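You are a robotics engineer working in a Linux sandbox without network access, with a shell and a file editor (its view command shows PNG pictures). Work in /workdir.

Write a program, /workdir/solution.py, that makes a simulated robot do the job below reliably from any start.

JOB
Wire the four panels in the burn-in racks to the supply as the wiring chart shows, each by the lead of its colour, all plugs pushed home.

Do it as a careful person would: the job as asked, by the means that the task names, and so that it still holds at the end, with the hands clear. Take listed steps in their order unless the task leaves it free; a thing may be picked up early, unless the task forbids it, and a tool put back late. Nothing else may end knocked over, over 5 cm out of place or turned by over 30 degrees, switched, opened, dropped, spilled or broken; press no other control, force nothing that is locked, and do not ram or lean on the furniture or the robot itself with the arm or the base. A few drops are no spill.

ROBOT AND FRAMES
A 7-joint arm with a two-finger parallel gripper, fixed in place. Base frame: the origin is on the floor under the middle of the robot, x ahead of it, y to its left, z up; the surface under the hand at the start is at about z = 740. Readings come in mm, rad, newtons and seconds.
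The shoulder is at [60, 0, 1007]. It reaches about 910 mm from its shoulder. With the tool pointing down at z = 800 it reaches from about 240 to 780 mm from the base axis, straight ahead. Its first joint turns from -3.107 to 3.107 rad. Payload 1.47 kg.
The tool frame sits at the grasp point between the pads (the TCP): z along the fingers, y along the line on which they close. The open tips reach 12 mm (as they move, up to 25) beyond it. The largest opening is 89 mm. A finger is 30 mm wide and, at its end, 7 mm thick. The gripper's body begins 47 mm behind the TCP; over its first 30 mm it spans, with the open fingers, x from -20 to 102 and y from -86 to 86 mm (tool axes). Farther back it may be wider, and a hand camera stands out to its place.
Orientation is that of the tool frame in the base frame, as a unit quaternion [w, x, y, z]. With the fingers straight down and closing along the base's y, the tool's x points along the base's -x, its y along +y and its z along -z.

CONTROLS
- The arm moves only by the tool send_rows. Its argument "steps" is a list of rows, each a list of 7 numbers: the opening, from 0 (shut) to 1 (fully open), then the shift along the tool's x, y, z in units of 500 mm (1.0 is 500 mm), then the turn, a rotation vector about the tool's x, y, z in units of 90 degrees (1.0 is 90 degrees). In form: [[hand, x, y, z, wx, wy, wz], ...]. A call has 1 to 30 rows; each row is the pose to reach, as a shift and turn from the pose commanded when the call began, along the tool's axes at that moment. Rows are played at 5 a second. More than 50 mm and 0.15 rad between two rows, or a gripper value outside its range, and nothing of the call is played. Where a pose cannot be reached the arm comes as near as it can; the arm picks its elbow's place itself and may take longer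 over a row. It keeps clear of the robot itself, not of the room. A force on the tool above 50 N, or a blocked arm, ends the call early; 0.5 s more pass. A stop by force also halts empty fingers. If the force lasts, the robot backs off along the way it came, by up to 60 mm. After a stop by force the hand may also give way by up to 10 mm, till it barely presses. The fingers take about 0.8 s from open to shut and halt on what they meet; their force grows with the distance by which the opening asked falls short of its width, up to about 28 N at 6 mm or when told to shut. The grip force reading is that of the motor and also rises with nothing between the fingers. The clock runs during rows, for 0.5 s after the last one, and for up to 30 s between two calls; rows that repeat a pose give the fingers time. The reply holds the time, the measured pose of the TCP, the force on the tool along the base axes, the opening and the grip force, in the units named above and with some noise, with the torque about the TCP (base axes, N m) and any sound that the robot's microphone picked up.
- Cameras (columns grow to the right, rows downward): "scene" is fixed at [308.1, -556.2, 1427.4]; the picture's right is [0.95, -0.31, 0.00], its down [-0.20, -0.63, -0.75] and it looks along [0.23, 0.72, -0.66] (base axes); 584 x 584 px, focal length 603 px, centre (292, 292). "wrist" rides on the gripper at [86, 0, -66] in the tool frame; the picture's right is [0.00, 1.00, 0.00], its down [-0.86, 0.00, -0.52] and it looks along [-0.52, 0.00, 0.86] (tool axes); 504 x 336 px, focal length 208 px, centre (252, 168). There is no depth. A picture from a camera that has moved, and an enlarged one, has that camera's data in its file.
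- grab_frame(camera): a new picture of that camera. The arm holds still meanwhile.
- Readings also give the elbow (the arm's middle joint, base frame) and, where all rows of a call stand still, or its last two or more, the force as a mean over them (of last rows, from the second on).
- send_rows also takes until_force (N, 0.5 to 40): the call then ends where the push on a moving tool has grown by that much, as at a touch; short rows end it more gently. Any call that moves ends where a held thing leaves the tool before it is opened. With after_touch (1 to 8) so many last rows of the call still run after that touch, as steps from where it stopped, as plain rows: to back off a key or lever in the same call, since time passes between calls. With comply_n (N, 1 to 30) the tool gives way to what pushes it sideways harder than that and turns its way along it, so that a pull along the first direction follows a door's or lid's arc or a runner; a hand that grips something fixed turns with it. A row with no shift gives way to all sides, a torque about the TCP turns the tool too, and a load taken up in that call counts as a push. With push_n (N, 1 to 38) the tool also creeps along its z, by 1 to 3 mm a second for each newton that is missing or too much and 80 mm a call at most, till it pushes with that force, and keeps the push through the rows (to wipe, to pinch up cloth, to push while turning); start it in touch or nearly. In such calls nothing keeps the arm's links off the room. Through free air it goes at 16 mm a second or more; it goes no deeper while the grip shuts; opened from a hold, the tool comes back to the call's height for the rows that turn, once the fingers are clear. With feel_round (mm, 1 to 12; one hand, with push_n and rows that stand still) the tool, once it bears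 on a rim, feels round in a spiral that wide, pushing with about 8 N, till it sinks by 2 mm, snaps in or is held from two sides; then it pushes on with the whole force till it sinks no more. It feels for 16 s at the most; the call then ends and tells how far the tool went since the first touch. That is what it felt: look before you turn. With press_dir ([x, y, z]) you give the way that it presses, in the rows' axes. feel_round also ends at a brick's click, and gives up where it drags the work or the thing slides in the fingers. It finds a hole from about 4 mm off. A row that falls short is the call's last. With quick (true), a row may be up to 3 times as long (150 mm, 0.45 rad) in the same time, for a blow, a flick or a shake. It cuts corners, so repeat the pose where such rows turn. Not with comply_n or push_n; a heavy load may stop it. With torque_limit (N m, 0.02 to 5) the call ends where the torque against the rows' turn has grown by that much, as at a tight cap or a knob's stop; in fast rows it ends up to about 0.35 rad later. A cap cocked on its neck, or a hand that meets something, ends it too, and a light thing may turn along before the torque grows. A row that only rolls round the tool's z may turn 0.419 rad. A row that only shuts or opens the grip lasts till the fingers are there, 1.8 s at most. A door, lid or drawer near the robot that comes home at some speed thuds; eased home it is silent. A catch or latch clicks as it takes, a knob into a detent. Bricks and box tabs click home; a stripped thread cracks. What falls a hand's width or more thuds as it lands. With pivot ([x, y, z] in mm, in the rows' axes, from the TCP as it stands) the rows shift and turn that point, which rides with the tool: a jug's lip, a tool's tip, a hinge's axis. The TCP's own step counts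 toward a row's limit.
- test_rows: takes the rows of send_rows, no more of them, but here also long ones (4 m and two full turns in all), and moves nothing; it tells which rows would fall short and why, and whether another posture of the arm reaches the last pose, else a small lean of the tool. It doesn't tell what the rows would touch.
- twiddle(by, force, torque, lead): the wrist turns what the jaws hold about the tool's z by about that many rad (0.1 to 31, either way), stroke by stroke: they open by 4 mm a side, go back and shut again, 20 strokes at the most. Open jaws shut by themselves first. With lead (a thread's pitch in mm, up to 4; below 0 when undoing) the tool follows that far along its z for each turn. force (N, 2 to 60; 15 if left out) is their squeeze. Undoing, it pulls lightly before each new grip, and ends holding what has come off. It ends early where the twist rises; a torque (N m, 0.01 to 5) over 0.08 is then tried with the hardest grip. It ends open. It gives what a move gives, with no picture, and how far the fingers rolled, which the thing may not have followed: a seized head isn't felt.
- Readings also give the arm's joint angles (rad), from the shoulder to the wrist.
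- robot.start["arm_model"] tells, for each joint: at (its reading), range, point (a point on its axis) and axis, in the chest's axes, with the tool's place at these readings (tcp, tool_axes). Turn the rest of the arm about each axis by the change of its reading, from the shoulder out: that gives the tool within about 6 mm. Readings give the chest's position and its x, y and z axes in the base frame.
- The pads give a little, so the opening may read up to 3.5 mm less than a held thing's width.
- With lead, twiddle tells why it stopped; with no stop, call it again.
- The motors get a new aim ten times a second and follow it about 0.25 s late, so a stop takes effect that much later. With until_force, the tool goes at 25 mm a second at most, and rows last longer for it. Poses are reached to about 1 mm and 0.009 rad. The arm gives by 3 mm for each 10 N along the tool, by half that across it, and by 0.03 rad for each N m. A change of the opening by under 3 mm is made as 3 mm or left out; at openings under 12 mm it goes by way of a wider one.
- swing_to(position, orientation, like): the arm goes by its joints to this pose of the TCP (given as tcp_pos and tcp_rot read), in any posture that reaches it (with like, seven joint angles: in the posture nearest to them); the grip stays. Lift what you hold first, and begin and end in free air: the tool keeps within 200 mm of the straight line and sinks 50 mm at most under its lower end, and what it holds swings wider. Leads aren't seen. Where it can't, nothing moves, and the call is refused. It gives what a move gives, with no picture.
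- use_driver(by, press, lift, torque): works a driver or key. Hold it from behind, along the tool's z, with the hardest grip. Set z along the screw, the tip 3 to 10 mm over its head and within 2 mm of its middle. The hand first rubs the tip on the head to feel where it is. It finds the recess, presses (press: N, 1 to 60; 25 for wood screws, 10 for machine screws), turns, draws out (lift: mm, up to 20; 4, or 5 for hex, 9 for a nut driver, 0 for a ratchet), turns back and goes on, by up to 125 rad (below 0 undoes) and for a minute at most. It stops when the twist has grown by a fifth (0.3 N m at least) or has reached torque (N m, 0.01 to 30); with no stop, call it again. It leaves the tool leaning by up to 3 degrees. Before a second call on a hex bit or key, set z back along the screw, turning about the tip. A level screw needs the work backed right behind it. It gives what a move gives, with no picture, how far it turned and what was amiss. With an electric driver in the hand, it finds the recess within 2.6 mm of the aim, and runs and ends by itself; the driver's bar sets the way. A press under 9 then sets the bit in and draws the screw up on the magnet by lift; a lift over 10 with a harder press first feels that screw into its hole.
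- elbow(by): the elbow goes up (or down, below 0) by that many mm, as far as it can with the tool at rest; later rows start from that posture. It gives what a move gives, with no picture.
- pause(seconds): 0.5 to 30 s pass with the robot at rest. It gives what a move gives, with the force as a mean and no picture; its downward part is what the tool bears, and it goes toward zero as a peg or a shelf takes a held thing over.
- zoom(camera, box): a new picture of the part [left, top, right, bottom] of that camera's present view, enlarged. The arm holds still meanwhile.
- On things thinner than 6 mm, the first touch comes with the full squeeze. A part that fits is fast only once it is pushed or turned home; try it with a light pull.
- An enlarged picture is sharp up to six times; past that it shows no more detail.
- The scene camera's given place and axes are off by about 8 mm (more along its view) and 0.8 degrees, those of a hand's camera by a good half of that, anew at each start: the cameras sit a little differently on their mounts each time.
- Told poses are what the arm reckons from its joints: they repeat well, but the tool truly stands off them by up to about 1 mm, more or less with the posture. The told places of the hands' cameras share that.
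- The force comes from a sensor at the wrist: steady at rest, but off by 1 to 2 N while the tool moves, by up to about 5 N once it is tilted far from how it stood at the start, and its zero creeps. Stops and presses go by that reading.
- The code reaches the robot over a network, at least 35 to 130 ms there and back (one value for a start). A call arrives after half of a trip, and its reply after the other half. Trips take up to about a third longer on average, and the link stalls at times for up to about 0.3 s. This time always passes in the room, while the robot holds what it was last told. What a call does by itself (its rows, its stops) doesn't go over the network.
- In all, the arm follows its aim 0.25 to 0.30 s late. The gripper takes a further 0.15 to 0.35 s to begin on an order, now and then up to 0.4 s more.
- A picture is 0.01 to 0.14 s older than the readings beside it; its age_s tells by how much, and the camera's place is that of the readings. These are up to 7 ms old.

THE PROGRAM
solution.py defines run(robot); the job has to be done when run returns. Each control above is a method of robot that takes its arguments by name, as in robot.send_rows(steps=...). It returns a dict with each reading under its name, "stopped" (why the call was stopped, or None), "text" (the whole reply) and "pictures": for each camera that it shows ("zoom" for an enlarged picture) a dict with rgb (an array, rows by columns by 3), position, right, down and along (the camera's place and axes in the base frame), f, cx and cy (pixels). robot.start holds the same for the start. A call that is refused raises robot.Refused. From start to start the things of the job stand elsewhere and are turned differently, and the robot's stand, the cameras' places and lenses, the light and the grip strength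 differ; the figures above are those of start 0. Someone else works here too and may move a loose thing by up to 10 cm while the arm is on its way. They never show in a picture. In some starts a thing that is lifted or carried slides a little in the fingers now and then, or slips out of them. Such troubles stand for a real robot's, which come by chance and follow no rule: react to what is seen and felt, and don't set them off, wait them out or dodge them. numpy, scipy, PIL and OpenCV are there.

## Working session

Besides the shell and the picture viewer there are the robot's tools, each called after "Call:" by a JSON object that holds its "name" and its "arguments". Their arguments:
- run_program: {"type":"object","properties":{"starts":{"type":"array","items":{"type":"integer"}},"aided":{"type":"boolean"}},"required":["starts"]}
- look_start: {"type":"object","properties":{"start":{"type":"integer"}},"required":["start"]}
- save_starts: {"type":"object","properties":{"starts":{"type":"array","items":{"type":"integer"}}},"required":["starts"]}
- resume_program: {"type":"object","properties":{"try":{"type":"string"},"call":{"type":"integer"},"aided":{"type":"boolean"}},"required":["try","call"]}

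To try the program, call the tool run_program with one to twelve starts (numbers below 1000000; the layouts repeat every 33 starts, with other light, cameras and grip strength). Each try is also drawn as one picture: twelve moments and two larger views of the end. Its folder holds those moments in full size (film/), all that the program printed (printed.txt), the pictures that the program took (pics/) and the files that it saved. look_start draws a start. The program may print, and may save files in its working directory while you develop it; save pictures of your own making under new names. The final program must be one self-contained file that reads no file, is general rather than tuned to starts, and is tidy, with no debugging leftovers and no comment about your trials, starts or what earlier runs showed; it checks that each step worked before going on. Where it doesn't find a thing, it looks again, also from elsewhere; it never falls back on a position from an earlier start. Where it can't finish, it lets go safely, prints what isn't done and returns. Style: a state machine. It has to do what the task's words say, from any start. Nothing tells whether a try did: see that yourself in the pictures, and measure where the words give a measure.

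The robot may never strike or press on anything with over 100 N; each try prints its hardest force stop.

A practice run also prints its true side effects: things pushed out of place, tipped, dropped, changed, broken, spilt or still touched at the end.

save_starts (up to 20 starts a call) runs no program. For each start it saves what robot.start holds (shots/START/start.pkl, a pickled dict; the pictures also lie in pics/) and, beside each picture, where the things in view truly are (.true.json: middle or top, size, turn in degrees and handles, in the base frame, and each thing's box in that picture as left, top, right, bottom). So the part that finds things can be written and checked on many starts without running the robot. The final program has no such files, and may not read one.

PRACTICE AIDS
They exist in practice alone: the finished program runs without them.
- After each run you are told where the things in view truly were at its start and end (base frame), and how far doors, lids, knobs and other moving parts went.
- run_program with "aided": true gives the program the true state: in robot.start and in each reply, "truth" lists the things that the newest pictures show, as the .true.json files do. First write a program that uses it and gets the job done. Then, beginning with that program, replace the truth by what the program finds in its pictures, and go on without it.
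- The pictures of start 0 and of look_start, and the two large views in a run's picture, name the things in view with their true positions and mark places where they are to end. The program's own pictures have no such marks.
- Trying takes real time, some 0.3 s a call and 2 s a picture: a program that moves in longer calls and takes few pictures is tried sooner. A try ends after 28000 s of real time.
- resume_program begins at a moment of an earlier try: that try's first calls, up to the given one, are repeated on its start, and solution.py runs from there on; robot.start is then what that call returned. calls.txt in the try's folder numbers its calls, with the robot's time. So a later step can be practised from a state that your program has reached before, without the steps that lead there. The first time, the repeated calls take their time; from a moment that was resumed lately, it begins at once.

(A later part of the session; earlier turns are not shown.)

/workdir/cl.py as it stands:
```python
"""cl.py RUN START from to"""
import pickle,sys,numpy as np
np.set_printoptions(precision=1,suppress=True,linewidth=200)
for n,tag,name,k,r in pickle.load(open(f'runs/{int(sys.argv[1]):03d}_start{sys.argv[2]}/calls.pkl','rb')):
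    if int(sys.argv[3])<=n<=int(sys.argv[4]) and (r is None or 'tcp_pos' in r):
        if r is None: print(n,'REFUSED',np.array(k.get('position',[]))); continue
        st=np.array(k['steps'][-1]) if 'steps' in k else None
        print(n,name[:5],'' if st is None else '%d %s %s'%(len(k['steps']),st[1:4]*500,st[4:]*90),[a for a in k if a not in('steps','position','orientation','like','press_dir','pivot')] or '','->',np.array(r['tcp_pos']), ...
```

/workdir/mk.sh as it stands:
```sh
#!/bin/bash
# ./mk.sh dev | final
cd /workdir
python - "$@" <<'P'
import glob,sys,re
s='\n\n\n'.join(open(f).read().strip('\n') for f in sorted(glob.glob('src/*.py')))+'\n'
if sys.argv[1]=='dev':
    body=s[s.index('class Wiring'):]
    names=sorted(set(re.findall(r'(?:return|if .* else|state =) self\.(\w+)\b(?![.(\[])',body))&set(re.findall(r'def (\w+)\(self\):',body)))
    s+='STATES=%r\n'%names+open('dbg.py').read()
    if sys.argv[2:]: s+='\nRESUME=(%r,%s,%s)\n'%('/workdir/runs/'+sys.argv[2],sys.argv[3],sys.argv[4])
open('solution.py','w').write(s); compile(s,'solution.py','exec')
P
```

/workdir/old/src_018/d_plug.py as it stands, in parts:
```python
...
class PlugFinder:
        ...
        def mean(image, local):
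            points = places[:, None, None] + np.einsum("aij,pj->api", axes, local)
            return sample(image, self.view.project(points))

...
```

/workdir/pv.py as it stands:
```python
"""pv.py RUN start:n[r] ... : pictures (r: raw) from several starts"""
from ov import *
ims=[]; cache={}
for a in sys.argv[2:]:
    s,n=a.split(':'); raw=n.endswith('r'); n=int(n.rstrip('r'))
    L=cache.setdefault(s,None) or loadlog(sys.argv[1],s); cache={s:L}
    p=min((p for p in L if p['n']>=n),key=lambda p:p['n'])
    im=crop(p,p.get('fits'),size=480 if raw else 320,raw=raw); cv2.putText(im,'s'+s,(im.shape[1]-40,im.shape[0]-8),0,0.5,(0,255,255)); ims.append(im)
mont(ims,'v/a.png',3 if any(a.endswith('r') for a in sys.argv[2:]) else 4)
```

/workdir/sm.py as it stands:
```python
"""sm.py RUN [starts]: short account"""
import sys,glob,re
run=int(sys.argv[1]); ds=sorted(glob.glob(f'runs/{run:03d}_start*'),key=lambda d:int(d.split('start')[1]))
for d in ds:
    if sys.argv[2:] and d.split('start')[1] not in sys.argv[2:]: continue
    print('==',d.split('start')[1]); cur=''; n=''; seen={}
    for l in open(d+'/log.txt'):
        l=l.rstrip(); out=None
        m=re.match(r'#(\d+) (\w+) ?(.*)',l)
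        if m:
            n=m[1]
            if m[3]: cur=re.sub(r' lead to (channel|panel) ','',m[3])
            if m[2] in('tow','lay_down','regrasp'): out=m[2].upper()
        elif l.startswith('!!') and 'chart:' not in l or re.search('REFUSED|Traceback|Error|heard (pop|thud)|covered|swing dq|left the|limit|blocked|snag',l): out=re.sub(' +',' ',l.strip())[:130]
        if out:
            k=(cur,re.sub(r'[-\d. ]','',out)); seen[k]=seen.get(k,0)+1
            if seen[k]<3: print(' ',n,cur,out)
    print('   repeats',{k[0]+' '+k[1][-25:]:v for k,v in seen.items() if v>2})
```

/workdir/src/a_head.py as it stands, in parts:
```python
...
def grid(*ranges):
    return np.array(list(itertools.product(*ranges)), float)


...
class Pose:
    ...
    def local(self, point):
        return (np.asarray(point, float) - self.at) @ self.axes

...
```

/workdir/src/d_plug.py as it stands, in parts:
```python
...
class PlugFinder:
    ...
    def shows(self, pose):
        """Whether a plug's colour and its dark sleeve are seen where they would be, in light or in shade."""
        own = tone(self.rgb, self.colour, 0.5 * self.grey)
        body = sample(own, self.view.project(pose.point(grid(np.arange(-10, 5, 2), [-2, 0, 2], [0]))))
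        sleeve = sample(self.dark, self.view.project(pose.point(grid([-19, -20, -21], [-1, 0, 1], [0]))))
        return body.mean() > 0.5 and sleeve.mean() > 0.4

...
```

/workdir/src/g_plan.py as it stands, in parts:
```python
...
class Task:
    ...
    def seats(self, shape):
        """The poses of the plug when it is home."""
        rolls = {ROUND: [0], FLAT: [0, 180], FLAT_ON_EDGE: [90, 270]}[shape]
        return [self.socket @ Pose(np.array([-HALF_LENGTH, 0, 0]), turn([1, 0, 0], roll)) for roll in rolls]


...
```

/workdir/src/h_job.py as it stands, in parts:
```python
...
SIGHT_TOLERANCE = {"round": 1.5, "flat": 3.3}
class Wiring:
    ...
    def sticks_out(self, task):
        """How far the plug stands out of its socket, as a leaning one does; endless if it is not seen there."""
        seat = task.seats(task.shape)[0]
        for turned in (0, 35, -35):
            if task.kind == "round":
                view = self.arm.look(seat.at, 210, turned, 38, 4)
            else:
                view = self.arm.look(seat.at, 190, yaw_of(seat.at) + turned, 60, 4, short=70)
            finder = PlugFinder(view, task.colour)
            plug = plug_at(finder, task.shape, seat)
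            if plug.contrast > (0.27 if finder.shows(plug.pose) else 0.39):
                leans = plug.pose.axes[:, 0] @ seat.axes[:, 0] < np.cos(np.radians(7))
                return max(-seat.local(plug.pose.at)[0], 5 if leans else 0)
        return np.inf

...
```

```bash
cd /workdir && python - <<'P'
def sub(p,a,b):
    s=open(p).read(); assert s.count(a)==1,(a,s.count(a)); open(p,'w').write(s.replace(a,b))
sub('src/d_plug.py','''        """Whether a plug's colour and its dark sleeve are seen where they would be, in light or in shade."""''',
'''        """Whether a plug's colour is seen where it would be, in light or in shade; of a white one, its sleeve too."""''')
sub('src/d_plug.py','''grid([-19, -20, -21], [-1, 0, 1], [0]))))
        return body.mean() > 0.5 and sleeve.mean() > 0.4''','''grid(np.arange(-19, -13), np.arange(-3, 4), [0]))))
        return body.mean() > 0.5 and (self.colour != "white" or sleeve.mean() > 0.15)''')
sub('src/h_job.py','''        """How far the plug stands out of its socket, as a leaning one does; endless if it is not seen there."""
        seat = task.seats(task.shape)[0]
''','''        """How far the plug stands out of its socket, as a leaning one does; endless if it is not seen there.

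        A plug that does not look home is measured from further sides.
        """
        seat, measures = task.seats(task.shape)[0], []
''')
sub('src/h_job.py','''else 0.39):
                leans = plug.pose.axes[:, 0] @ seat.axes[:, 0] < np.cos(np.radians(7))
                return max(-seat.local(plug.pose.at)[0], 5 if leans else 0)
        return np.inf''','''else 0.43):
                leans = plug.pose.axes[:, 0] @ seat.axes[:, 0] < np.cos(np.radians(7))
                measures.append(max(-seat.local(plug.pose.at)[0], 5 if leans else 0))
                if np.median(measures) < SIGHT_TOLERANCE[task.kind]:
                    break
        return np.median(measures) if measures else np.inf''')
P
awk 'length>120{print FILENAME": "FNR}' src/*; ./mk.sh dev; cat hook_reseat.py; cat hook_deep.py
```

```text
# flags every plug once, to practise the re-seating
_so2=Wiring.sticks_out
def sticks_out(s,task):
    r=_so2(s,task)
    return max(r,3.6) if s.robot.tag=='inspect' and not any(t.regrasps for t in s.tasks) and task.kind=="flat" and all(t.done for t in s.tasks if t.kind=="round") and s.inspections==1 else r
Wiring.sticks_out=sticks_out

# grips every plug too near its tip, to practise push_on
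_g=Wiring.grasp; _i=Wiring.insert; DEEP={}
def grasp(s):
    t=s.task; DEEP['d']=0
    if t.plan is not None and t.failures<3:
        DEEP['d']=d=(8.5 if t.kind=='round' else 5.0); t.grasp=t.grasp.shifted(d*level(t.plug.pose).axes[:,0])
    return _g(s)
def insert(s):
    s.held=s.held.shifted(DEEP.get('d',0)*s.held.axes[:,0]); DEEP['d']=0
    return _i(s)
grasp.__name__='grasp'; insert.__name__='insert'; Wiring.grasp=grasp; Wiring.insert=insert
```

Call:
{"name": "run_program", "arguments": {"starts": [20,53,54,57,165,166,167,169,170,171], "aided": true}}

```text
start 20: the program ran to its end; ended at 643 s after 467 calls; force stops 0; side effects: none; picture: runs/049_start20/film.png
truly, at the start (base frame, mm): red test lead middle [435.0, 20.0, 742.0]; flat red plug middle [413.0, -240.0, 746.0], turned -108.0 degrees; round red plug middle [456.0, 281.0, 746.0], turned -2.0 degrees; yellow test lead middle [477.0, 219.0, 743.0]; flat yellow plug middle [477.0, 478.0, 746.0], turned -104.0 degrees; round yellow plug middle [489.0, -40.0, 746.0], turned 14.0 degrees; blue test lead middle [553.0, -56.0, 742.0]; flat blue plug middle [536.0, -316.0, 746.0], turned -109.0 degrees; round blue plug middle [570.0, 206.0, 746.0], turned -2.0 degrees; white test lead middle [510.0, 108.0, 743.0]; flat white plug middle [457.0, 362.0, 746.0], turned -70.0 degrees; round white plug middle [565.0, -148.0, 747.0], turned -20.0 degrees
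truly, at the end (base frame, mm): red test lead middle [580.0, -47.0, 818.0]; flat red plug middle [685.0, -175.0, 789.0], turned 90.0 degrees; round red plug middle [642.0, 8.0, 780.0], turned -87.0 degrees; yellow test lead middle [601.0, 255.0, 792.0]; flat yellow plug middle [685.0, 435.0, 789.0], turned 91.0 degrees; round yellow plug middle [642.0, 56.0, 780.0], turned 94.0 degrees; blue test lead middle [595.0, -87.0, 787.0]; flat blue plug middle [685.0, -257.0, 789.0], turned 90.0 degrees; round blue plug middle [642.0, 104.0, 780.0], turned -85.0 degrees; white test lead middle [601.0, 190.0, 797.0]; flat white plug middle [685.0, 353.0, 789.0], turned 91.0 degrees; round white plug middle [642.0, 152.0, 780.0], turned 81.0 degrees
done 8 fails [0, 0, 3, 0, 0, 0, 0, 1] calls 467 clock 643.1 cpu 38

start 53: the program ran to its end; ended at 991 s after 732 calls; force stops 0; side effects: none; picture: runs/049_start53/film.png
truly, at the start (base frame, mm): red test lead middle [435.0, 20.0, 742.0]; flat red plug middle [413.0, -240.0, 746.0], turned -108.0 degrees; round red plug middle [456.0, 281.0, 746.0], turned -2.0 degrees; yellow test lead middle [477.0, 219.0, 743.0]; flat yellow plug middle [477.0, 478.0, 746.0], turned -104.0 degrees; round yellow plug middle [489.0, -40.0, 746.0], turned 14.0 degrees; blue test lead middle [553.0, -55.0, 742.0]; flat blue plug middle [536.0, -316.0, 746.0], turned -109.0 degrees; round blue plug middle [570.0, 206.0, 746.0], turned -2.0 degrees; white test lead middle [510.0, 108.0, 743.0]; flat white plug middle [457.0, 362.0, 746.0], turned -70.0 degrees; round white plug middle [565.0, -148.0, 747.0], turned -20.0 degrees
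truly, at the end (base frame, mm): red test lead middle [570.0, -120.0, 785.0]; flat red plug middle [685.0, -174.0, 789.0], turned 89.0 degrees; round red plug middle [642.0, 8.0, 780.0], turned -81.0 degrees; yellow test lead middle [602.0, 256.0, 791.0]; flat yellow plug middle [685.0, 435.0, 789.0], turned 90.0 degrees; round yellow plug middle [642.0, 56.0, 780.0], turned 92.0 degrees; blue test lead middle [596.0, -87.0, 785.0]; flat blue plug middle [685.0, -257.0, 789.0], turned 89.0 degrees; round blue plug middle [642.0, 104.0, 780.0], turned -88.0 degrees; white test lead middle [604.0, 164.0, 795.0]; flat white plug middle [685.0, 354.0, 789.0], turned 90.0 degrees; round white plug middle [569.0, -86.0, 746.0], turned -6.0 degrees
done 7 fails [0, 0, 24, 0, 0, 0, 0, 1] calls 732 clock 991.1 cpu 80

start 54: the program ran to its end; ended at 592 s after 439 calls; force stops 0; side effects: none; picture: runs/049_start54/film.png
truly, at the start (base frame, mm): red test lead middle [448.0, -24.0, 742.0]; flat red plug middle [506.0, -279.0, 746.0], turned -93.0 degrees; round red plug middle [388.0, 231.0, 746.0], turned 15.0 degrees; yellow test lead middle [478.0, 125.0, 742.0]; flat yellow plug middle [450.0, 385.0, 746.0], turned -136.0 degrees; round yellow plug middle [506.0, -135.0, 746.0], turned 8.0 degrees; blue test lead middle [572.0, -19.0, 742.0]; flat blue plug middle [548.0, -279.0, 746.0], turned -130.0 degrees; round blue plug middle [596.0, 242.0, 746.0], turned -4.0 degrees; white test lead middle [542.0, 163.0, 743.0]; flat white plug middle [504.0, 421.0, 746.0], turned -105.0 degrees; round white plug middle [580.0, -97.0, 747.0], turned -24.0 degrees
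truly, at the end (base frame, mm): red test lead middle [577.0, -49.0, 807.0]; flat red plug middle [685.0, -175.0, 789.0], turned 89.0 degrees; round red plug middle [642.0, 8.0, 780.0], turned -83.0 degrees; yellow test lead middle [600.0, 256.0, 794.0]; flat yellow plug middle [685.0, 435.0, 789.0], turned 91.0 degrees; round yellow plug middle [642.0, 56.0, 780.0], turned 110.0 degrees; blue test lead middle [595.0, -85.0, 789.0]; flat blue plug middle [685.0, -257.0, 789.0], turned 90.0 degrees; round blue plug middle [642.0, 104.0, 780.0], turned -79.0 degrees; white test lead middle [599.0, 193.0, 794.0]; flat white plug middle [685.0, 353.0, 789.0], turned 90.0 degrees; round white plug middle [642.0, 152.0, 780.0], turned 92.0 degrees
done 8 fails [0, 0, 1, 0, 0, 0, 0, 0] calls 439 clock 591.8 cpu 31

start 57: the program ran to its end; ended at 654 s after 462 calls; force stops 0; side effects: none; picture: runs/049_start57/film.png
truly, at the start (base frame, mm): red test lead middle [419.0, 86.0, 742.0]; flat red plug middle [460.0, -171.0, 746.0], turned -97.0 degrees; round red plug middle [378.0, 345.0, 746.0], turned 11.0 degrees; yellow test lead middle [566.0, 236.0, 742.0]; round yellow plug middle [584.0, -25.0, 746.0], turned 5.0 degrees; blue test lead middle [540.0, 97.0, 744.0]; flat blue plug middle [529.0, -162.0, 746.0], turned -22.0 degrees; round blue plug middle [564.0, 358.0, 747.0], turned -147.0 degrees; white test lead middle [527.0, 183.0, 742.0]; flat white plug middle [509.0, 441.0, 746.0], turned -91.0 degrees; round white plug middle [548.0, -77.0, 746.0], turned 8.0 degrees
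truly, at the end (base frame, mm): red test lead middle [565.0, -43.0, 784.0]; flat red plug middle [685.0, -125.0, 789.0], turned 89.0 degrees; round red plug middle [642.0, 58.0, 780.0], turned -89.0 degrees; yellow test lead middle [603.0, 305.0, 787.0]; flat yellow plug middle [685.0, 485.0, 789.0], turned 90.0 degrees; round yellow plug middle [642.0, 106.0, 779.0], turned 111.0 degrees; blue test lead middle [624.0, -28.0, 799.0]; flat blue plug middle [685.0, -207.0, 789.0], turned -91.0 degrees; round blue plug middle [642.0, 153.0, 780.0], turned 91.0 degrees; white test lead middle [567.0, 309.0, 783.0]; flat white plug middle [685.0, 403.0, 789.0], turned 90.0 degrees; round white plug middle [642.0, 202.0, 780.0], turned 121.0 degrees
done 8 fails [0, 3, 0, 0, 0, 0, 0, 0] calls 462 clock 653.5 cpu 35

start 165: the program ran to its end; ended at 679 s after 466 calls; force stops 0; side effects: none; picture: runs/049_start165/film.png
truly, at the start (base frame, mm): red test lead middle [572.0, 33.0, 742.0]; flat red plug middle [533.0, -225.0, 746.0], turned -122.0 degrees; round red plug middle [609.0, 292.0, 746.0], turned -7.0 degrees; yellow test lead middle [483.0, 270.0, 742.0]; flat yellow plug middle [524.0, 527.0, 746.0], turned -150.0 degrees; round yellow plug middle [442.0, 11.0, 746.0], turned -7.0 degrees; blue test lead middle [481.0, 99.0, 742.0]; flat blue plug middle [430.0, -157.0, 746.0], turned -135.0 degrees; round blue plug middle [532.0, 356.0, 746.0], turned -10.0 degrees; white test lead middle [595.0, 208.0, 743.0]; flat white plug middle [567.0, 464.0, 746.0], turned 15.0 degrees; round white plug middle [677.0, -38.0, 746.0], turned -160.0 degrees
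truly, at the end (base frame, mm): red test lead middle [607.0, 32.0, 791.0]; flat red plug middle [685.0, -125.0, 789.0], turned 91.0 degrees; round red plug middle [642.0, 58.0, 780.0], turned -77.0 degrees; yellow test lead middle [606.0, 292.0, 802.0]; flat yellow plug middle [685.0, 485.0, 789.0], turned 91.0 degrees; round yellow plug middle [642.0, 106.0, 780.0], turned 109.0 degrees; blue test lead middle [607.0, -15.0, 791.0]; flat blue plug middle [685.0, -207.0, 789.0], turned 90.0 degrees; round blue plug middle [642.0, 154.0, 780.0], turned -98.0 degrees; white test lead middle [591.0, 251.0, 789.0]; flat white plug middle [685.0, 403.0, 789.0], turned -89.0 degrees; round white plug middle [642.0, 201.0, 780.0], turned -87.0 degrees
done 8 fails [0, 0, 0, 0, 0, 0, 0, 0] calls 465 clock 679.2 cpu 34

start 166: the program ran to its end; ended at 865 s after 596 calls; force stops 0; side effects: none; picture: runs/049_start166/film.png
truly, at the start (base frame, mm): red test lead middle [425.0, 108.0, 742.0]; flat red plug middle [464.0, -150.0, 746.0], turned -97.0 degrees; round red plug middle [386.0, 368.0, 746.0], turned 10.0 degrees; yellow test lead middle [495.0, 115.0, 742.0]; flat yellow plug middle [495.0, 376.0, 746.0], turned -136.0 degrees; round yellow plug middle [495.0, -147.0, 746.0], turned 1.0 degrees; blue test lead middle [558.0, -59.0, 742.0]; flat blue plug middle [498.0, -312.0, 746.0], turned -102.0 degrees; round blue plug middle [623.0, 195.0, 746.0], turned -12.0 degrees; white test lead middle [557.0, 95.0, 743.0]; flat white plug middle [567.0, 356.0, 746.0], turned -131.0 degrees; round white plug middle [554.0, -167.0, 746.0], turned -22.0 degrees
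truly, at the end (base frame, mm): red test lead middle [571.0, -125.0, 784.0]; flat red plug middle [686.0, -176.0, 790.0], turned 90.0 degrees; round red plug middle [642.0, 8.0, 779.0], turned -74.0 degrees; yellow test lead middle [606.0, 255.0, 780.0]; flat yellow plug middle [685.0, 435.0, 789.0], turned 91.0 degrees; round yellow plug middle [642.0, 56.0, 780.0], turned 111.0 degrees; blue test lead middle [619.0, -76.0, 775.0]; flat blue plug middle [685.0, -257.0, 789.0], turned 90.0 degrees; round blue plug middle [642.0, 104.0, 779.0], turned -89.0 degrees; white test lead middle [626.0, 243.0, 776.0]; flat white plug middle [686.0, 353.0, 789.0], turned 90.0 degrees; round white plug middle [642.0, 152.0, 779.0], turned -97.0 degrees
done 8 fails [0, 1, 1, 0, 0, 0, 0, 0] calls 596 clock 865.0 cpu 44

start 167: the program ran to its end; ended at 552 s after 421 calls; force stops 0; side effects: none; picture: runs/049_start167/film.png
truly, at the start (base frame, mm): red test lead middle [439.0, 38.0, 742.0]; flat red plug middle [447.0, -223.0, 746.0], turned -104.0 degrees; round red plug middle [430.0, 300.0, 746.0], turned 4.0 degrees; yellow test lead middle [474.0, 180.0, 742.0]; flat yellow plug middle [462.0, 439.0, 746.0], turned -102.0 degrees; round yellow plug middle [497.0, -79.0, 746.0], turned 5.0 degrees; blue test lead middle [538.0, 97.0, 743.0]; flat blue plug middle [518.0, -155.0, 746.0], turned -82.0 degrees; round blue plug middle [542.0, 344.0, 746.0], turned 12.0 degrees; white test lead middle [554.0, 182.0, 742.0]; flat white plug middle [550.0, 443.0, 746.0], turned -103.0 degrees; round white plug middle [559.0, -80.0, 746.0], turned 3.0 degrees
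truly, at the end (base frame, mm): red test lead middle [570.0, -121.0, 785.0]; flat red plug middle [685.0, -175.0, 789.0], turned 89.0 degrees; round red plug middle [642.0, 8.0, 780.0], turned -87.0 degrees; yellow test lead middle [606.0, 254.0, 788.0]; flat yellow plug middle [686.0, 435.0, 789.0], turned 91.0 degrees; round yellow plug middle [642.0, 56.0, 780.0], turned 95.0 degrees; blue test lead middle [620.0, -55.0, 785.0]; flat blue plug middle [685.0, -256.0, 789.0], turned 90.0 degrees; round blue plug middle [642.0, 104.0, 780.0], turned -80.0 degrees; white test lead middle [584.0, 216.0, 779.0]; flat white plug middle [685.0, 353.0, 789.0], turned 90.0 degrees; round white plug middle [642.0, 152.0, 780.0], turned 52.0 degrees
done 8 fails [0, 0, 0, 0, 0, 0, 0, 1] calls 421 clock 552.3 cpu 31

start 169: the program ran to its end; ended at 570 s after 431 calls; force stops 0; side effects: none; picture: runs/049_start169/film.png
truly, at the start (base frame, mm): red test lead middle [494.0, -10.0, 743.0]; flat red plug middle [543.0, -266.0, 746.0], turned 102.0 degrees; round red plug middle [454.0, 247.0, 746.0], turned 0.0 degrees; yellow test lead middle [479.0, 66.0, 742.0]; flat yellow plug middle [494.0, 326.0, 746.0], turned -115.0 degrees; round yellow plug middle [471.0, -195.0, 746.0], turned -1.0 degrees; blue test lead middle [520.0, 163.0, 744.0]; flat blue plug middle [550.0, -95.0, 747.0], turned 12.0 degrees; round blue plug middle [517.0, 425.0, 746.0], turned -179.0 degrees; white test lead middle [575.0, 216.0, 742.0]; flat white plug middle [565.0, 476.0, 746.0], turned -116.0 degrees; round white plug middle [585.0, -46.0, 746.0], turned 4.0 degrees
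truly, at the end (base frame, mm): red test lead middle [590.0, 16.0, 793.0]; flat red plug middle [685.0, -125.0, 789.0], turned 89.0 degrees; round red plug middle [642.0, 58.0, 780.0], turned 83.0 degrees; yellow test lead middle [599.0, 295.0, 798.0]; flat yellow plug middle [685.0, 485.0, 789.0], turned 90.0 degrees; round yellow plug middle [642.0, 106.0, 780.0], turned 99.0 degrees; blue test lead middle [598.0, -21.0, 793.0]; flat blue plug middle [685.0, -207.0, 789.0], turned 90.0 degrees; round blue plug middle [642.0, 154.0, 780.0], turned 90.0 degrees; white test lead middle [593.0, 264.0, 786.0]; flat white plug middle [685.0, 403.0, 789.0], turned 90.0 degrees; round white plug middle [642.0, 202.0, 780.0], turned 86.0 degrees
done 8 fails [0, 0, 0, 0, 0, 1, 0, 0] calls 431 clock 570.5 cpu 33

start 170: the program ran to its end; ended at 544 s after 412 calls; force stops 0; side effects: none; picture: runs/049_start170/film.png
truly, at the start (base frame, mm): red test lead middle [560.0, 0.0, 742.0]; flat red plug middle [601.0, -254.0, 746.0], turned -89.0 degrees; round red plug middle [496.0, 252.0, 746.0], turned 11.0 degrees; yellow test lead middle [506.0, 132.0, 742.0]; flat yellow plug middle [467.0, 389.0, 746.0], turned -116.0 degrees; round yellow plug middle [551.0, -125.0, 746.0], turned 6.0 degrees; blue test lead middle [583.0, 19.0, 744.0]; flat blue plug middle [485.0, -215.0, 746.0], turned 151.0 degrees; round blue plug middle [625.0, 266.0, 746.0], turned 6.0 degrees; white test lead middle [584.0, 189.0, 742.0]; flat white plug middle [558.0, 448.0, 746.0], turned -96.0 degrees; round white plug middle [611.0, -71.0, 746.0], turned 8.0 degrees
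truly, at the end (base frame, mm): red test lead middle [651.0, 35.0, 802.0]; flat red plug middle [735.0, -124.0, 789.0], turned 90.0 degrees; round red plug middle [692.0, 58.0, 780.0], turned -90.0 degrees; yellow test lead middle [656.0, 287.0, 806.0]; flat yellow plug middle [736.0, 485.0, 789.0], turned 88.0 degrees; round yellow plug middle [692.0, 106.0, 780.0], turned 94.0 degrees; blue test lead middle [656.0, -14.0, 802.0]; flat blue plug middle [735.0, -207.0, 789.0], turned 90.0 degrees; round blue plug middle [692.0, 154.0, 780.0], turned 82.0 degrees; white test lead middle [633.0, 260.0, 799.0]; flat white plug middle [736.0, 403.0, 789.0], turned 90.0 degrees; round white plug middle [692.0, 202.0, 780.0], turned 84.0 degrees
done 8 fails [0, 0, 0, 0, 0, 0, 0, 0] calls 412 clock 544.4 cpu 30

start 171: the program ran to its end; ended at 541 s after 402 calls; force stops 0; side effects: none; picture: runs/049_start171/film.png
truly, at the start (base frame, mm): red test lead middle [442.0, 45.0, 742.0]; flat red plug middle [486.0, -212.0, 746.0], turned -96.0 degrees; round red plug middle [398.0, 304.0, 746.0], turned 11.0 degrees; yellow test lead middle [465.0, 211.0, 742.0]; flat yellow plug middle [427.0, 469.0, 746.0], turned -135.0 degrees; round yellow plug middle [504.0, -48.0, 746.0], turned 10.0 degrees; blue test lead middle [533.0, 98.0, 742.0]; flat blue plug middle [538.0, -163.0, 746.0], turned -152.0 degrees; round blue plug middle [523.0, 360.0, 746.0], turned 5.0 degrees; white test lead middle [559.0, 248.0, 742.0]; flat white plug middle [515.0, 505.0, 746.0], turned -92.0 degrees; round white plug middle [603.0, -11.0, 746.0], turned 12.0 degrees
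truly, at the end (base frame, mm): red test lead middle [568.0, -66.0, 786.0]; flat red plug middle [685.0, -125.0, 789.0], turned 89.0 degrees; round red plug middle [642.0, 58.0, 780.0], turned -87.0 degrees; yellow test lead middle [605.0, 300.0, 793.0]; flat yellow plug middle [685.0, 486.0, 789.0], turned 90.0 degrees; round yellow plug middle [642.0, 106.0, 780.0], turned 94.0 degrees; blue test lead middle [614.0, -10.0, 788.0]; flat blue plug middle [685.0, -207.0, 789.0], turned 90.0 degrees; round blue plug middle [642.0, 154.0, 780.0], turned -87.0 degrees; white test lead middle [590.0, 257.0, 783.0]; flat white plug middle [685.0, 403.0, 789.0], turned 90.0 degrees; round white plug middle [642.0, 202.0, 780.0], turned 87.0 degrees
done 8 fails [0, 0, 0, 0, 0, 0, 0, 0] calls 402 clock 541.1 cpu 29
```

```bash
cd /workdir; grep -n -E "white lead to channel|!!|   at " runs/049_start53/log.txt | cut -c1-150 | sed -n 1,60p; python sm.py 049 20 54 57 166 | cut -c1-120
```

```text
2:!! chart: A yellow 3, B white 1, C red 4, D blue 2
6:   at [489.2 -39.1 746. ] yaw -81 ([489.0, -40.0, 746.0], 14.0) 12.0 tilt 0
20:   at [570.4 206.4 746. ] yaw 87 ([570.0, 206.0, 746.0], -2.0) 12.0 tilt 0
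33:#106 locate white lead to channel 1
35:   at [ 565.7 -147.   746. ] yaw -78 ([565.0, -147.0, 747.0], -5.0) 12.0 tilt 0
39:!! grasp: something is under the fingers
42:   at [456.2 281.3 746. ] yaw 86 ([456.0, 281.0, 746.0], -2.0) 12.0 tilt 0
55:#157 locate white lead to channel 1
57:   at [ 565.5 -146.9  746. ] yaw -78 ([565.0, -147.0, 747.0], -3.0) 12.0 tilt 0
61:!! grasp: something is under the fingers
63:#172 locate white lead to channel 1
64:   at [ 565.7 -147.   746. ] yaw -78 ([565.0, -147.0, 747.0], -3.0) 12.0 tilt 0
65:#178 tow white lead to channel 1
66:!! tow: no free piece of the lead is in sight
68:#185 search white lead to channel 1
69:#188 locate white lead to channel 1
71:   at [ 565.6 -146.6  746. ] yaw -77 ([565.0, -147.0, 747.0], -3.0) 12.0 tilt 0
75:!! grasp: something is under the fingers
77:#202 locate white lead to channel 1
79:   at [ 565.6 -146.7  746. ] yaw -77 ([565.0, -147.0, 747.0], -3.0) 12.0 tilt 0
83:!! grasp: something is under the fingers
85:#216 locate white lead to channel 1
86:   at [ 565.6 -146.9  746. ] yaw -77 ([565.0, -147.0, 747.0], -3.0) 12.0 tilt 0
87:#222 tow white lead to channel 1
89:!! tow: there is no good place to draw the plug to
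91:#229 search white lead to channel 1
92:#232 locate white lead to channel 1
94:   at [ 565.6 -146.9  746. ] yaw -77 ([565.0, -147.0, 747.0], -3.0) 12.0 tilt 0
98:!! grasp: something is under the fingers
100:#246 locate white lead to channel 1
102:   at [ 565.5 -146.7  746. ] yaw -77 ([565.0, -147.0, 747.0], -3.0) 12.0 tilt 0
106:!! grasp: something is under the fingers
108:#260 locate white lead to channel 1
109:   at [ 565.6 -146.6  747.5] yaw -77 ([565.0, -147.0, 747.0], -3.0) 12.0 tilt 0
110:#266 tow white lead to channel 1
112:!! tow: there is no good place to draw the plug to
114:#274 search white lead to channel 1
115:#277 locate white lead to channel 1
117:   at [ 565.7 -146.9  746. ] yaw -77 ([565.0, -147.0, 747.0], -3.0) 12.0 tilt 0
121:!! grasp: something is under the fingers
123:#291 locate white lead to channel 1
125:   at [ 565.6 -146.6  746. ] yaw -77 ([565.0, -147.0, 747.0], -3.0) 12.0 tilt 0
129:!! grasp: something is under the fingers
131:#305 locate white lead to channel 1
132:   at [ 565.8 -146.7  747.4] yaw -76 ([565.0, -147.0, 747.0], -3.0) 12.0 tilt 0
133:#311 tow white lead to channel 1
134:!! tow: no free piece of the lead is in sight
136:#319 search white lead to channel 1
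137:#322 locate white lead to channel 1
139:   at [ 565.7 -146.6  747.4] yaw -76 ([565.0, -147.0, 747.0], -3.0) 12.0 tilt 0
143:!! grasp: something is under the fingers
145:#336 locate white lead to channel 1
147:   at [ 565.6 -146.8  746. ] yaw -77 ([565.0, -147.0, 747.0], -3.0) 12.0 tilt 0
151:!! grasp: something is under the fingers
153:#350 locate white lead to channel 1
154:   at [ 565.5 -147.   746. ] yaw -78 ([565.0, -147.0, 747.0], -3.0) 12.0 tilt 0
155:#356 tow white lead to channel 1
156:!! tow: no free piece of the lead is in sight
158:#364 search white lead to channel 1
159:#367 locate white lead to channel 1
== 20
  116 white1 !! grasp: something is under the fingers
  165 white1 !! grasp: something is under the fingers
  179 white1 TOW
  394 redC LAY_DOWN
  440 redC #461 swing dq [-0.5 -0. 0.5 -0. -0. 0. 0. ] [ 0.4 0. -0.9 2.4 -2. -0.4 1.8]
   repeats {}
== 54
  131 white1 !! insert: the plug did not snap in
  150 white1 LAY_DOWN
  412 redC #433 swing dq [-0.5 -0. 0.5 0. 0. 0. -0. ] [ 0.4 0. -0.9 2.4 -2. -0.4 1.8]
   repeats {}
== 57
  82 blue2 !! grasp: the fingers closed to 0.0 mm
  137 blue2 !! grasp: something is under the fingers
  184 blue2 TOW
  434 redC #455 swing dq [-0.3 -0. 0.3 0. 0. 0. -0. ] [-0.1 0. -0.4 2.6 -1.3 -0.6 1.1]
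  434 redC #456 swing dq [-0.7 0. 0.7 0. 0. -0. -0. ] [ 0.2 -0. -0.7 2.5 -2.1 -0.4 1.8]
   repeats {}
== 166
  87 blue2 TOW
  170 white1 LAY_DOWN
  424 redC !! inspect: the white lead to panel B is not home
  471 whiteB REGRASP
  506 whiteB !! inspect: the red lead to panel C is not home
  540 redC REGRASP
   repeats {}
```

```bash
cd /workdir && python pv.py 049 53:108r 53:178r 53:181r 53:183r 53:224r 53:115r; sed -n 85,91p runs/049_start53/log.txt | cut -c1-200; python cl.py 049 53 113 119 | cut -c1-160; grep -n -A3 -B14 "is not home" runs/049_start166/log.txt | grep -v swing | cut -c1-140
```

```text
#216 locate white lead to channel 1
   at [ 565.6 -146.9  746. ] yaw -77 ([565.0, -147.0, 747.0], -3.0) 12.0 tilt 0
#222 tow white lead to channel 1
   pinch [477.2 202.4 765.8] plug [ 565.6 -146.9  746. ]
!! tow: there is no good place to draw the plug to
#229 recover 
#229 search white lead to channel 1
114 send_ 3 [0. 0. 0.] [0. 0. 0.]  -> [646.3 -93.9 834.8] [-0.1 -0.4  0.7] 23.9  
115 swing   -> [ 563.6 -139.3  809.3] [ 0.  -0.3 -0.3] 23.9  
116 send_ 2 [ 0.  0. 26.] [0. 0. 0.] ['until_force'] -> [ 563.7 -139.3  782. ] [ 0.1 -0.4  0.2] 23.9  
118 send_ 3 [0. 0. 8.] [0. 0. 0.] ['until_force'] -> [ 564.3 -138.8  777.6] [-0.3 -0.9  0.7] 23.9  stopped in row 3: the force on the tool chang
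119 send_ 3 [0. 0. 0.] [0. 0. 0.]  -> [ 564.4 -138.8  777.6] [ 0.  -0.3 -0.2] 28.1  
165-      fit#437 flat 15.0 0.45 1.00 [-2.2 -0.7 -1.4] [4.1 0.6 1.2]
166-      fit#437 flat 15.0 0.46 1.00 [ 1.6 -1.1 -1.3] [2.4 1.2 1.9]
167-      fit#437 flat 15.0 0.45 1.00 [ 5.3 -0.9 -1.4] [ 3.1 -0.2  1.1]
168-   out yellow lead to panel A 2.438813665792736 [685.0, 435.0, 789.0]
169-      fit#439 flat 15.0 0.61 0.49 [-4.3  0.8  0.5] [ 0.   1.1 -2.3]
170-      fit#439 flat 15.0 0.61 0.49 [-1.1  0.   0.8] [-0.7  1.3 -2.1]
171-      fit#439 flat 15.0 0.62 0.48 [ 2.7 -0.1  0.9] [-1.4  1.8 -1.1]
172-      fit#444 flat 15.0 0.55 0.00 [-1.   1.   0.4] [-2.6  3.1 -3.3]
173-      fit#444 flat 15.0 0.61 0.00 [2.1 1.  0.6] [ 0.3  1.4 -4.3]
174-      fit#444 flat 15.0 0.61 0.00 [5.8 0.9 0.7] [ 0.3  1.3 -4.3]
175-      fit#451 flat 15.0 0.53 0.56 [-5.3  0.7  0.3] [-0.1 -1.2 -2.1]
176-      fit#451 flat 15.0 0.53 0.56 [-1.8  0.2  0.2] [-0.1 -1.2 -1.9]
177-      fit#451 flat 15.0 0.50 0.57 [ 0.3 -1.3 -0. ] [ 1.7 -1.2 -1.6]
178-   out white lead to panel B 5.260661419686357 [687.0, 353.0, 790.0]
179:!! inspect: the white lead to panel B is not home
180-      fit#457 flat 15.0 0.44 1.00 [-0.5  0.7 -1.3] [ 1.9 -0.3  1.3]
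181-      fit#457 flat 15.0 0.44 1.00 [ 3.2  0.6 -1.4] [ 0.2 -1.1  0.8]
182-      fit#457 flat 15.0 0.44 1.00 [ 7.   0.4 -1.4] [ 2.  -0.5  1.7]
--
233-      fit#526 flat 15.0 0.44 1.00 [-1.1  0.7 -1.3] [ 2.2 -0.4  0.3]
234-      fit#526 flat 15.0 0.43 1.00 [ 2.7  0.5 -1.3] [ 1.8 -0.4  0.5]
235-      fit#526 flat 15.0 0.44 1.00 [ 6.5  0.4 -1.4] [ 1.8 -0.7  1.8]
236-   out blue lead to panel D 1.4828215577699668 [685.0, -257.0, 789.0]
237-      fit#528 flat 15.0 0.37 0.50 [-1.4 -0.1 -0.5] [-1.   2.5 -0.7]
238-      fit#528 flat 15.0 0.37 0.50 [ 3.   0.1 -0.4] [-0.9  2.5 -1. ]
239-      fit#528 flat 15.0 0.38 0.51 [ 6.1 -0.3 -0.5] [-2.   3.  -0.1]
240-      fit#533 flat 15.0 0.38 0.82 [-1.8 -0.3 -0.7] [ 0.5 -0.9 -1.7]
241-      fit#533 flat 15.0 0.37 0.82 [ 2.  -0.5 -0.6] [ 0.5 -1.2 -1.7]
242-      fit#533 flat 15.0 0.37 0.82 [ 5.9 -0.6 -0.6] [-0.  -0.8 -1.7]
243-      fit#540 flat 15.0 0.36 0.72 [-3.7 -0.2  0.2] [3.4 2.3 3.8]
244-      fit#540 flat 15.0 0.36 0.73 [ 0.1 -0.2  0.1] [4.4 2.  3.4]
245-      fit#540 flat 15.0 0.39 0.69 [ 3.1 -0.6  0. ] [5.7 3.7 2.9]
246-   out red lead to panel C 4.945110466670372 [685.0, -176.0, 790.0]
247:!! inspect: the red lead to panel C is not home
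248-#540 regrasp red lead to panel C
249-      fit#545 flat 15.0 0.39 0.52 [-1.5  0.  -0.9] [-0.7  4.  -0.7]
250-      fit#545 flat 15.0 0.39 0.51 [ 2.4 -0.1 -1. ] [-0.3  2.5 -0.6]
```

View /workdir/v/a.png

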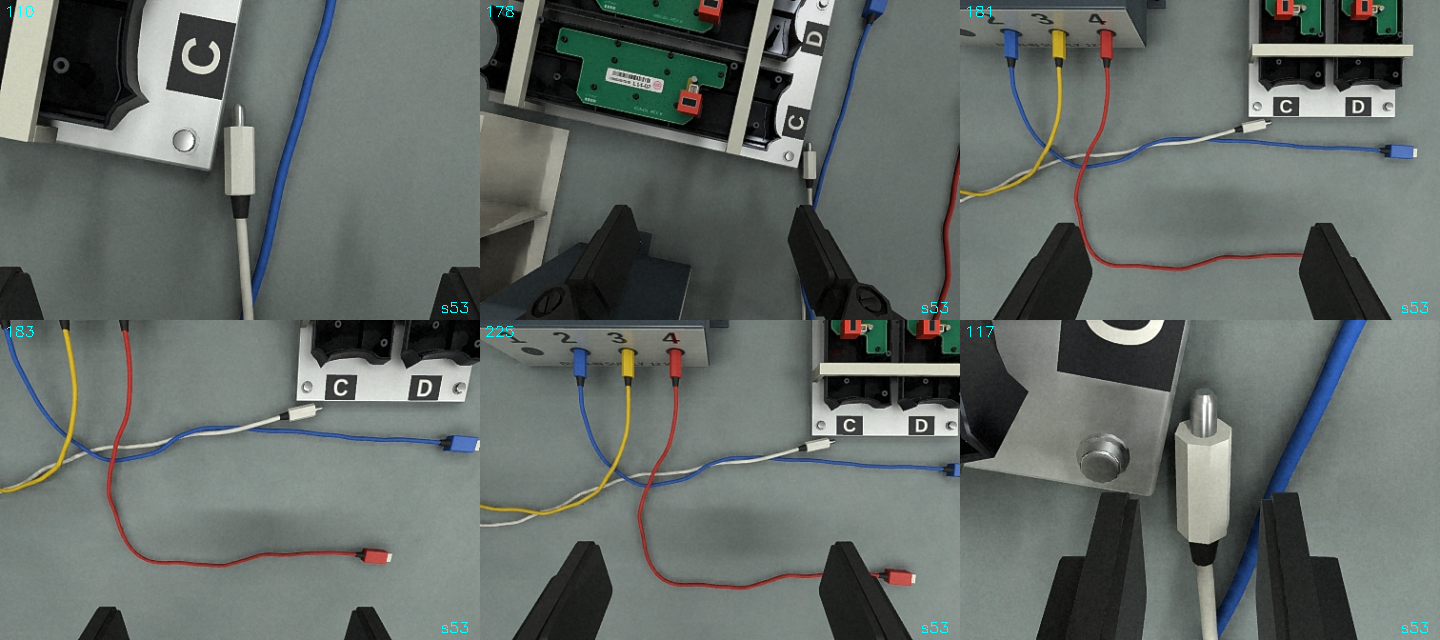

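```bash
cd /workdir && python pv.py 049 166:437 166:439 166:444 166:451 166:528 166:533 166:540 166:590; grep -E "^   out|mount" runs/049_start166/log.txt | cut -c1-150; grep -h "^   out" runs/049_start{20,53,54,57,165,167,169,170,171}/log.txt | awk '/panel/{printf "%.1f ",$7}'; sed -n '/_so=/,$p' dbg.py | head -12
```

```text
   mount [-1.4 -1.6  4.7] [array([656.9,  54.4, 777.7]), array([687. , 434.6, 772.9])]
   out yellow lead to channel 3 0.6383685118845498 [642.0, 56.0, 780.0]
   out blue lead to channel 2 0.7091654148007042 [642.0, 104.0, 779.0]
   out white lead to channel 1 0.7255502782641821 [642.0, 152.0, 779.0]
   out red lead to channel 4 0.25030602165711535 [642.0, 8.0, 779.0]
   out yellow lead to panel A 2.438813665792736 [685.0, 435.0, 789.0]
   out white lead to panel B 5.260661419686357 [687.0, 353.0, 790.0]
   out blue lead to panel D 0.8128461764135864 [685.0, -257.0, 789.0]
   out red lead to panel C 2.6113999360978832 [685.0, -176.0, 790.0]
   out white lead to panel B 3.7067493708237857 [687.0, 353.0, 790.0]
   out yellow lead to channel 3 0.6643289036193927 [642.0, 56.0, 780.0]
   out blue lead to channel 2 0.9931364625012375 [642.0, 104.0, 779.0]
   out white lead to channel 1 0.9012540232848327 [642.0, 152.0, 779.0]
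   out red lead to channel 4 0.5176698884865413 [642.0, 8.0, 779.0]
   out yellow lead to panel A 2.162297095303529 [685.0, 435.0, 789.0]
   out white lead to panel B 2.6833756407631877 [686.0, 353.0, 789.0]
   out blue lead to panel D 1.4828215577699668 [685.0, -257.0, 789.0]
   out red lead to panel C 4.945110466670372 [685.0, -176.0, 790.0]
   out red lead to panel C 2.7612325781713034 [685.0, -176.0, 790.0]
   out yellow lead to channel 3 0.655609948339556 [642.0, 56.0, 780.0]
   out blue lead to channel 2 0.6749017830750563 [642.0, 104.0, 779.0]
   out white lead to channel 1 0.5203484395679954 [642.0, 152.0, 779.0]
   out red lead to channel 4 0.10399594479022671 [642.0, 8.0, 779.0]
   out yellow lead to panel A 2.190605499044068 [685.0, 435.0, 789.0]
   out white lead to panel B 2.090225099964527 [686.0, 353.0, 789.0]
   out blue lead to panel D 0.8791502287244839 [685.0, -257.0, 789.0]
   out red lead to panel C 2.6178853829738964 [686.0, -176.0, 790.0]
0.0 0.0 0.0 0.0 1.2 2.0 0.1 0.0 0.2 1.0 0.0 0.0 1.0 1.6 0.7 0.0 0.0 0.0 0.0 0.0 0.0 0.0 0.0 0.0 0.5 1.0 0.0 0.0 0.0 0.0 0.0 0.0 0.3 0.4 0.0 0.0 0.0 0.0 0.0 0.0 _so=Wiring.sticks_out
def sticks_out(s,task):
    r=_so(s,task); log('   out',task.name,r,s.robot.truth.get('%s %s plug'%(task.kind,task.colour),{}).get('centre')); return r
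Wiring.sticks_out=sticks_out

_bo=block_offset
def block_offset(v,b):
    r=_bo(v,b); log('      block %.1f'%r); return r
```

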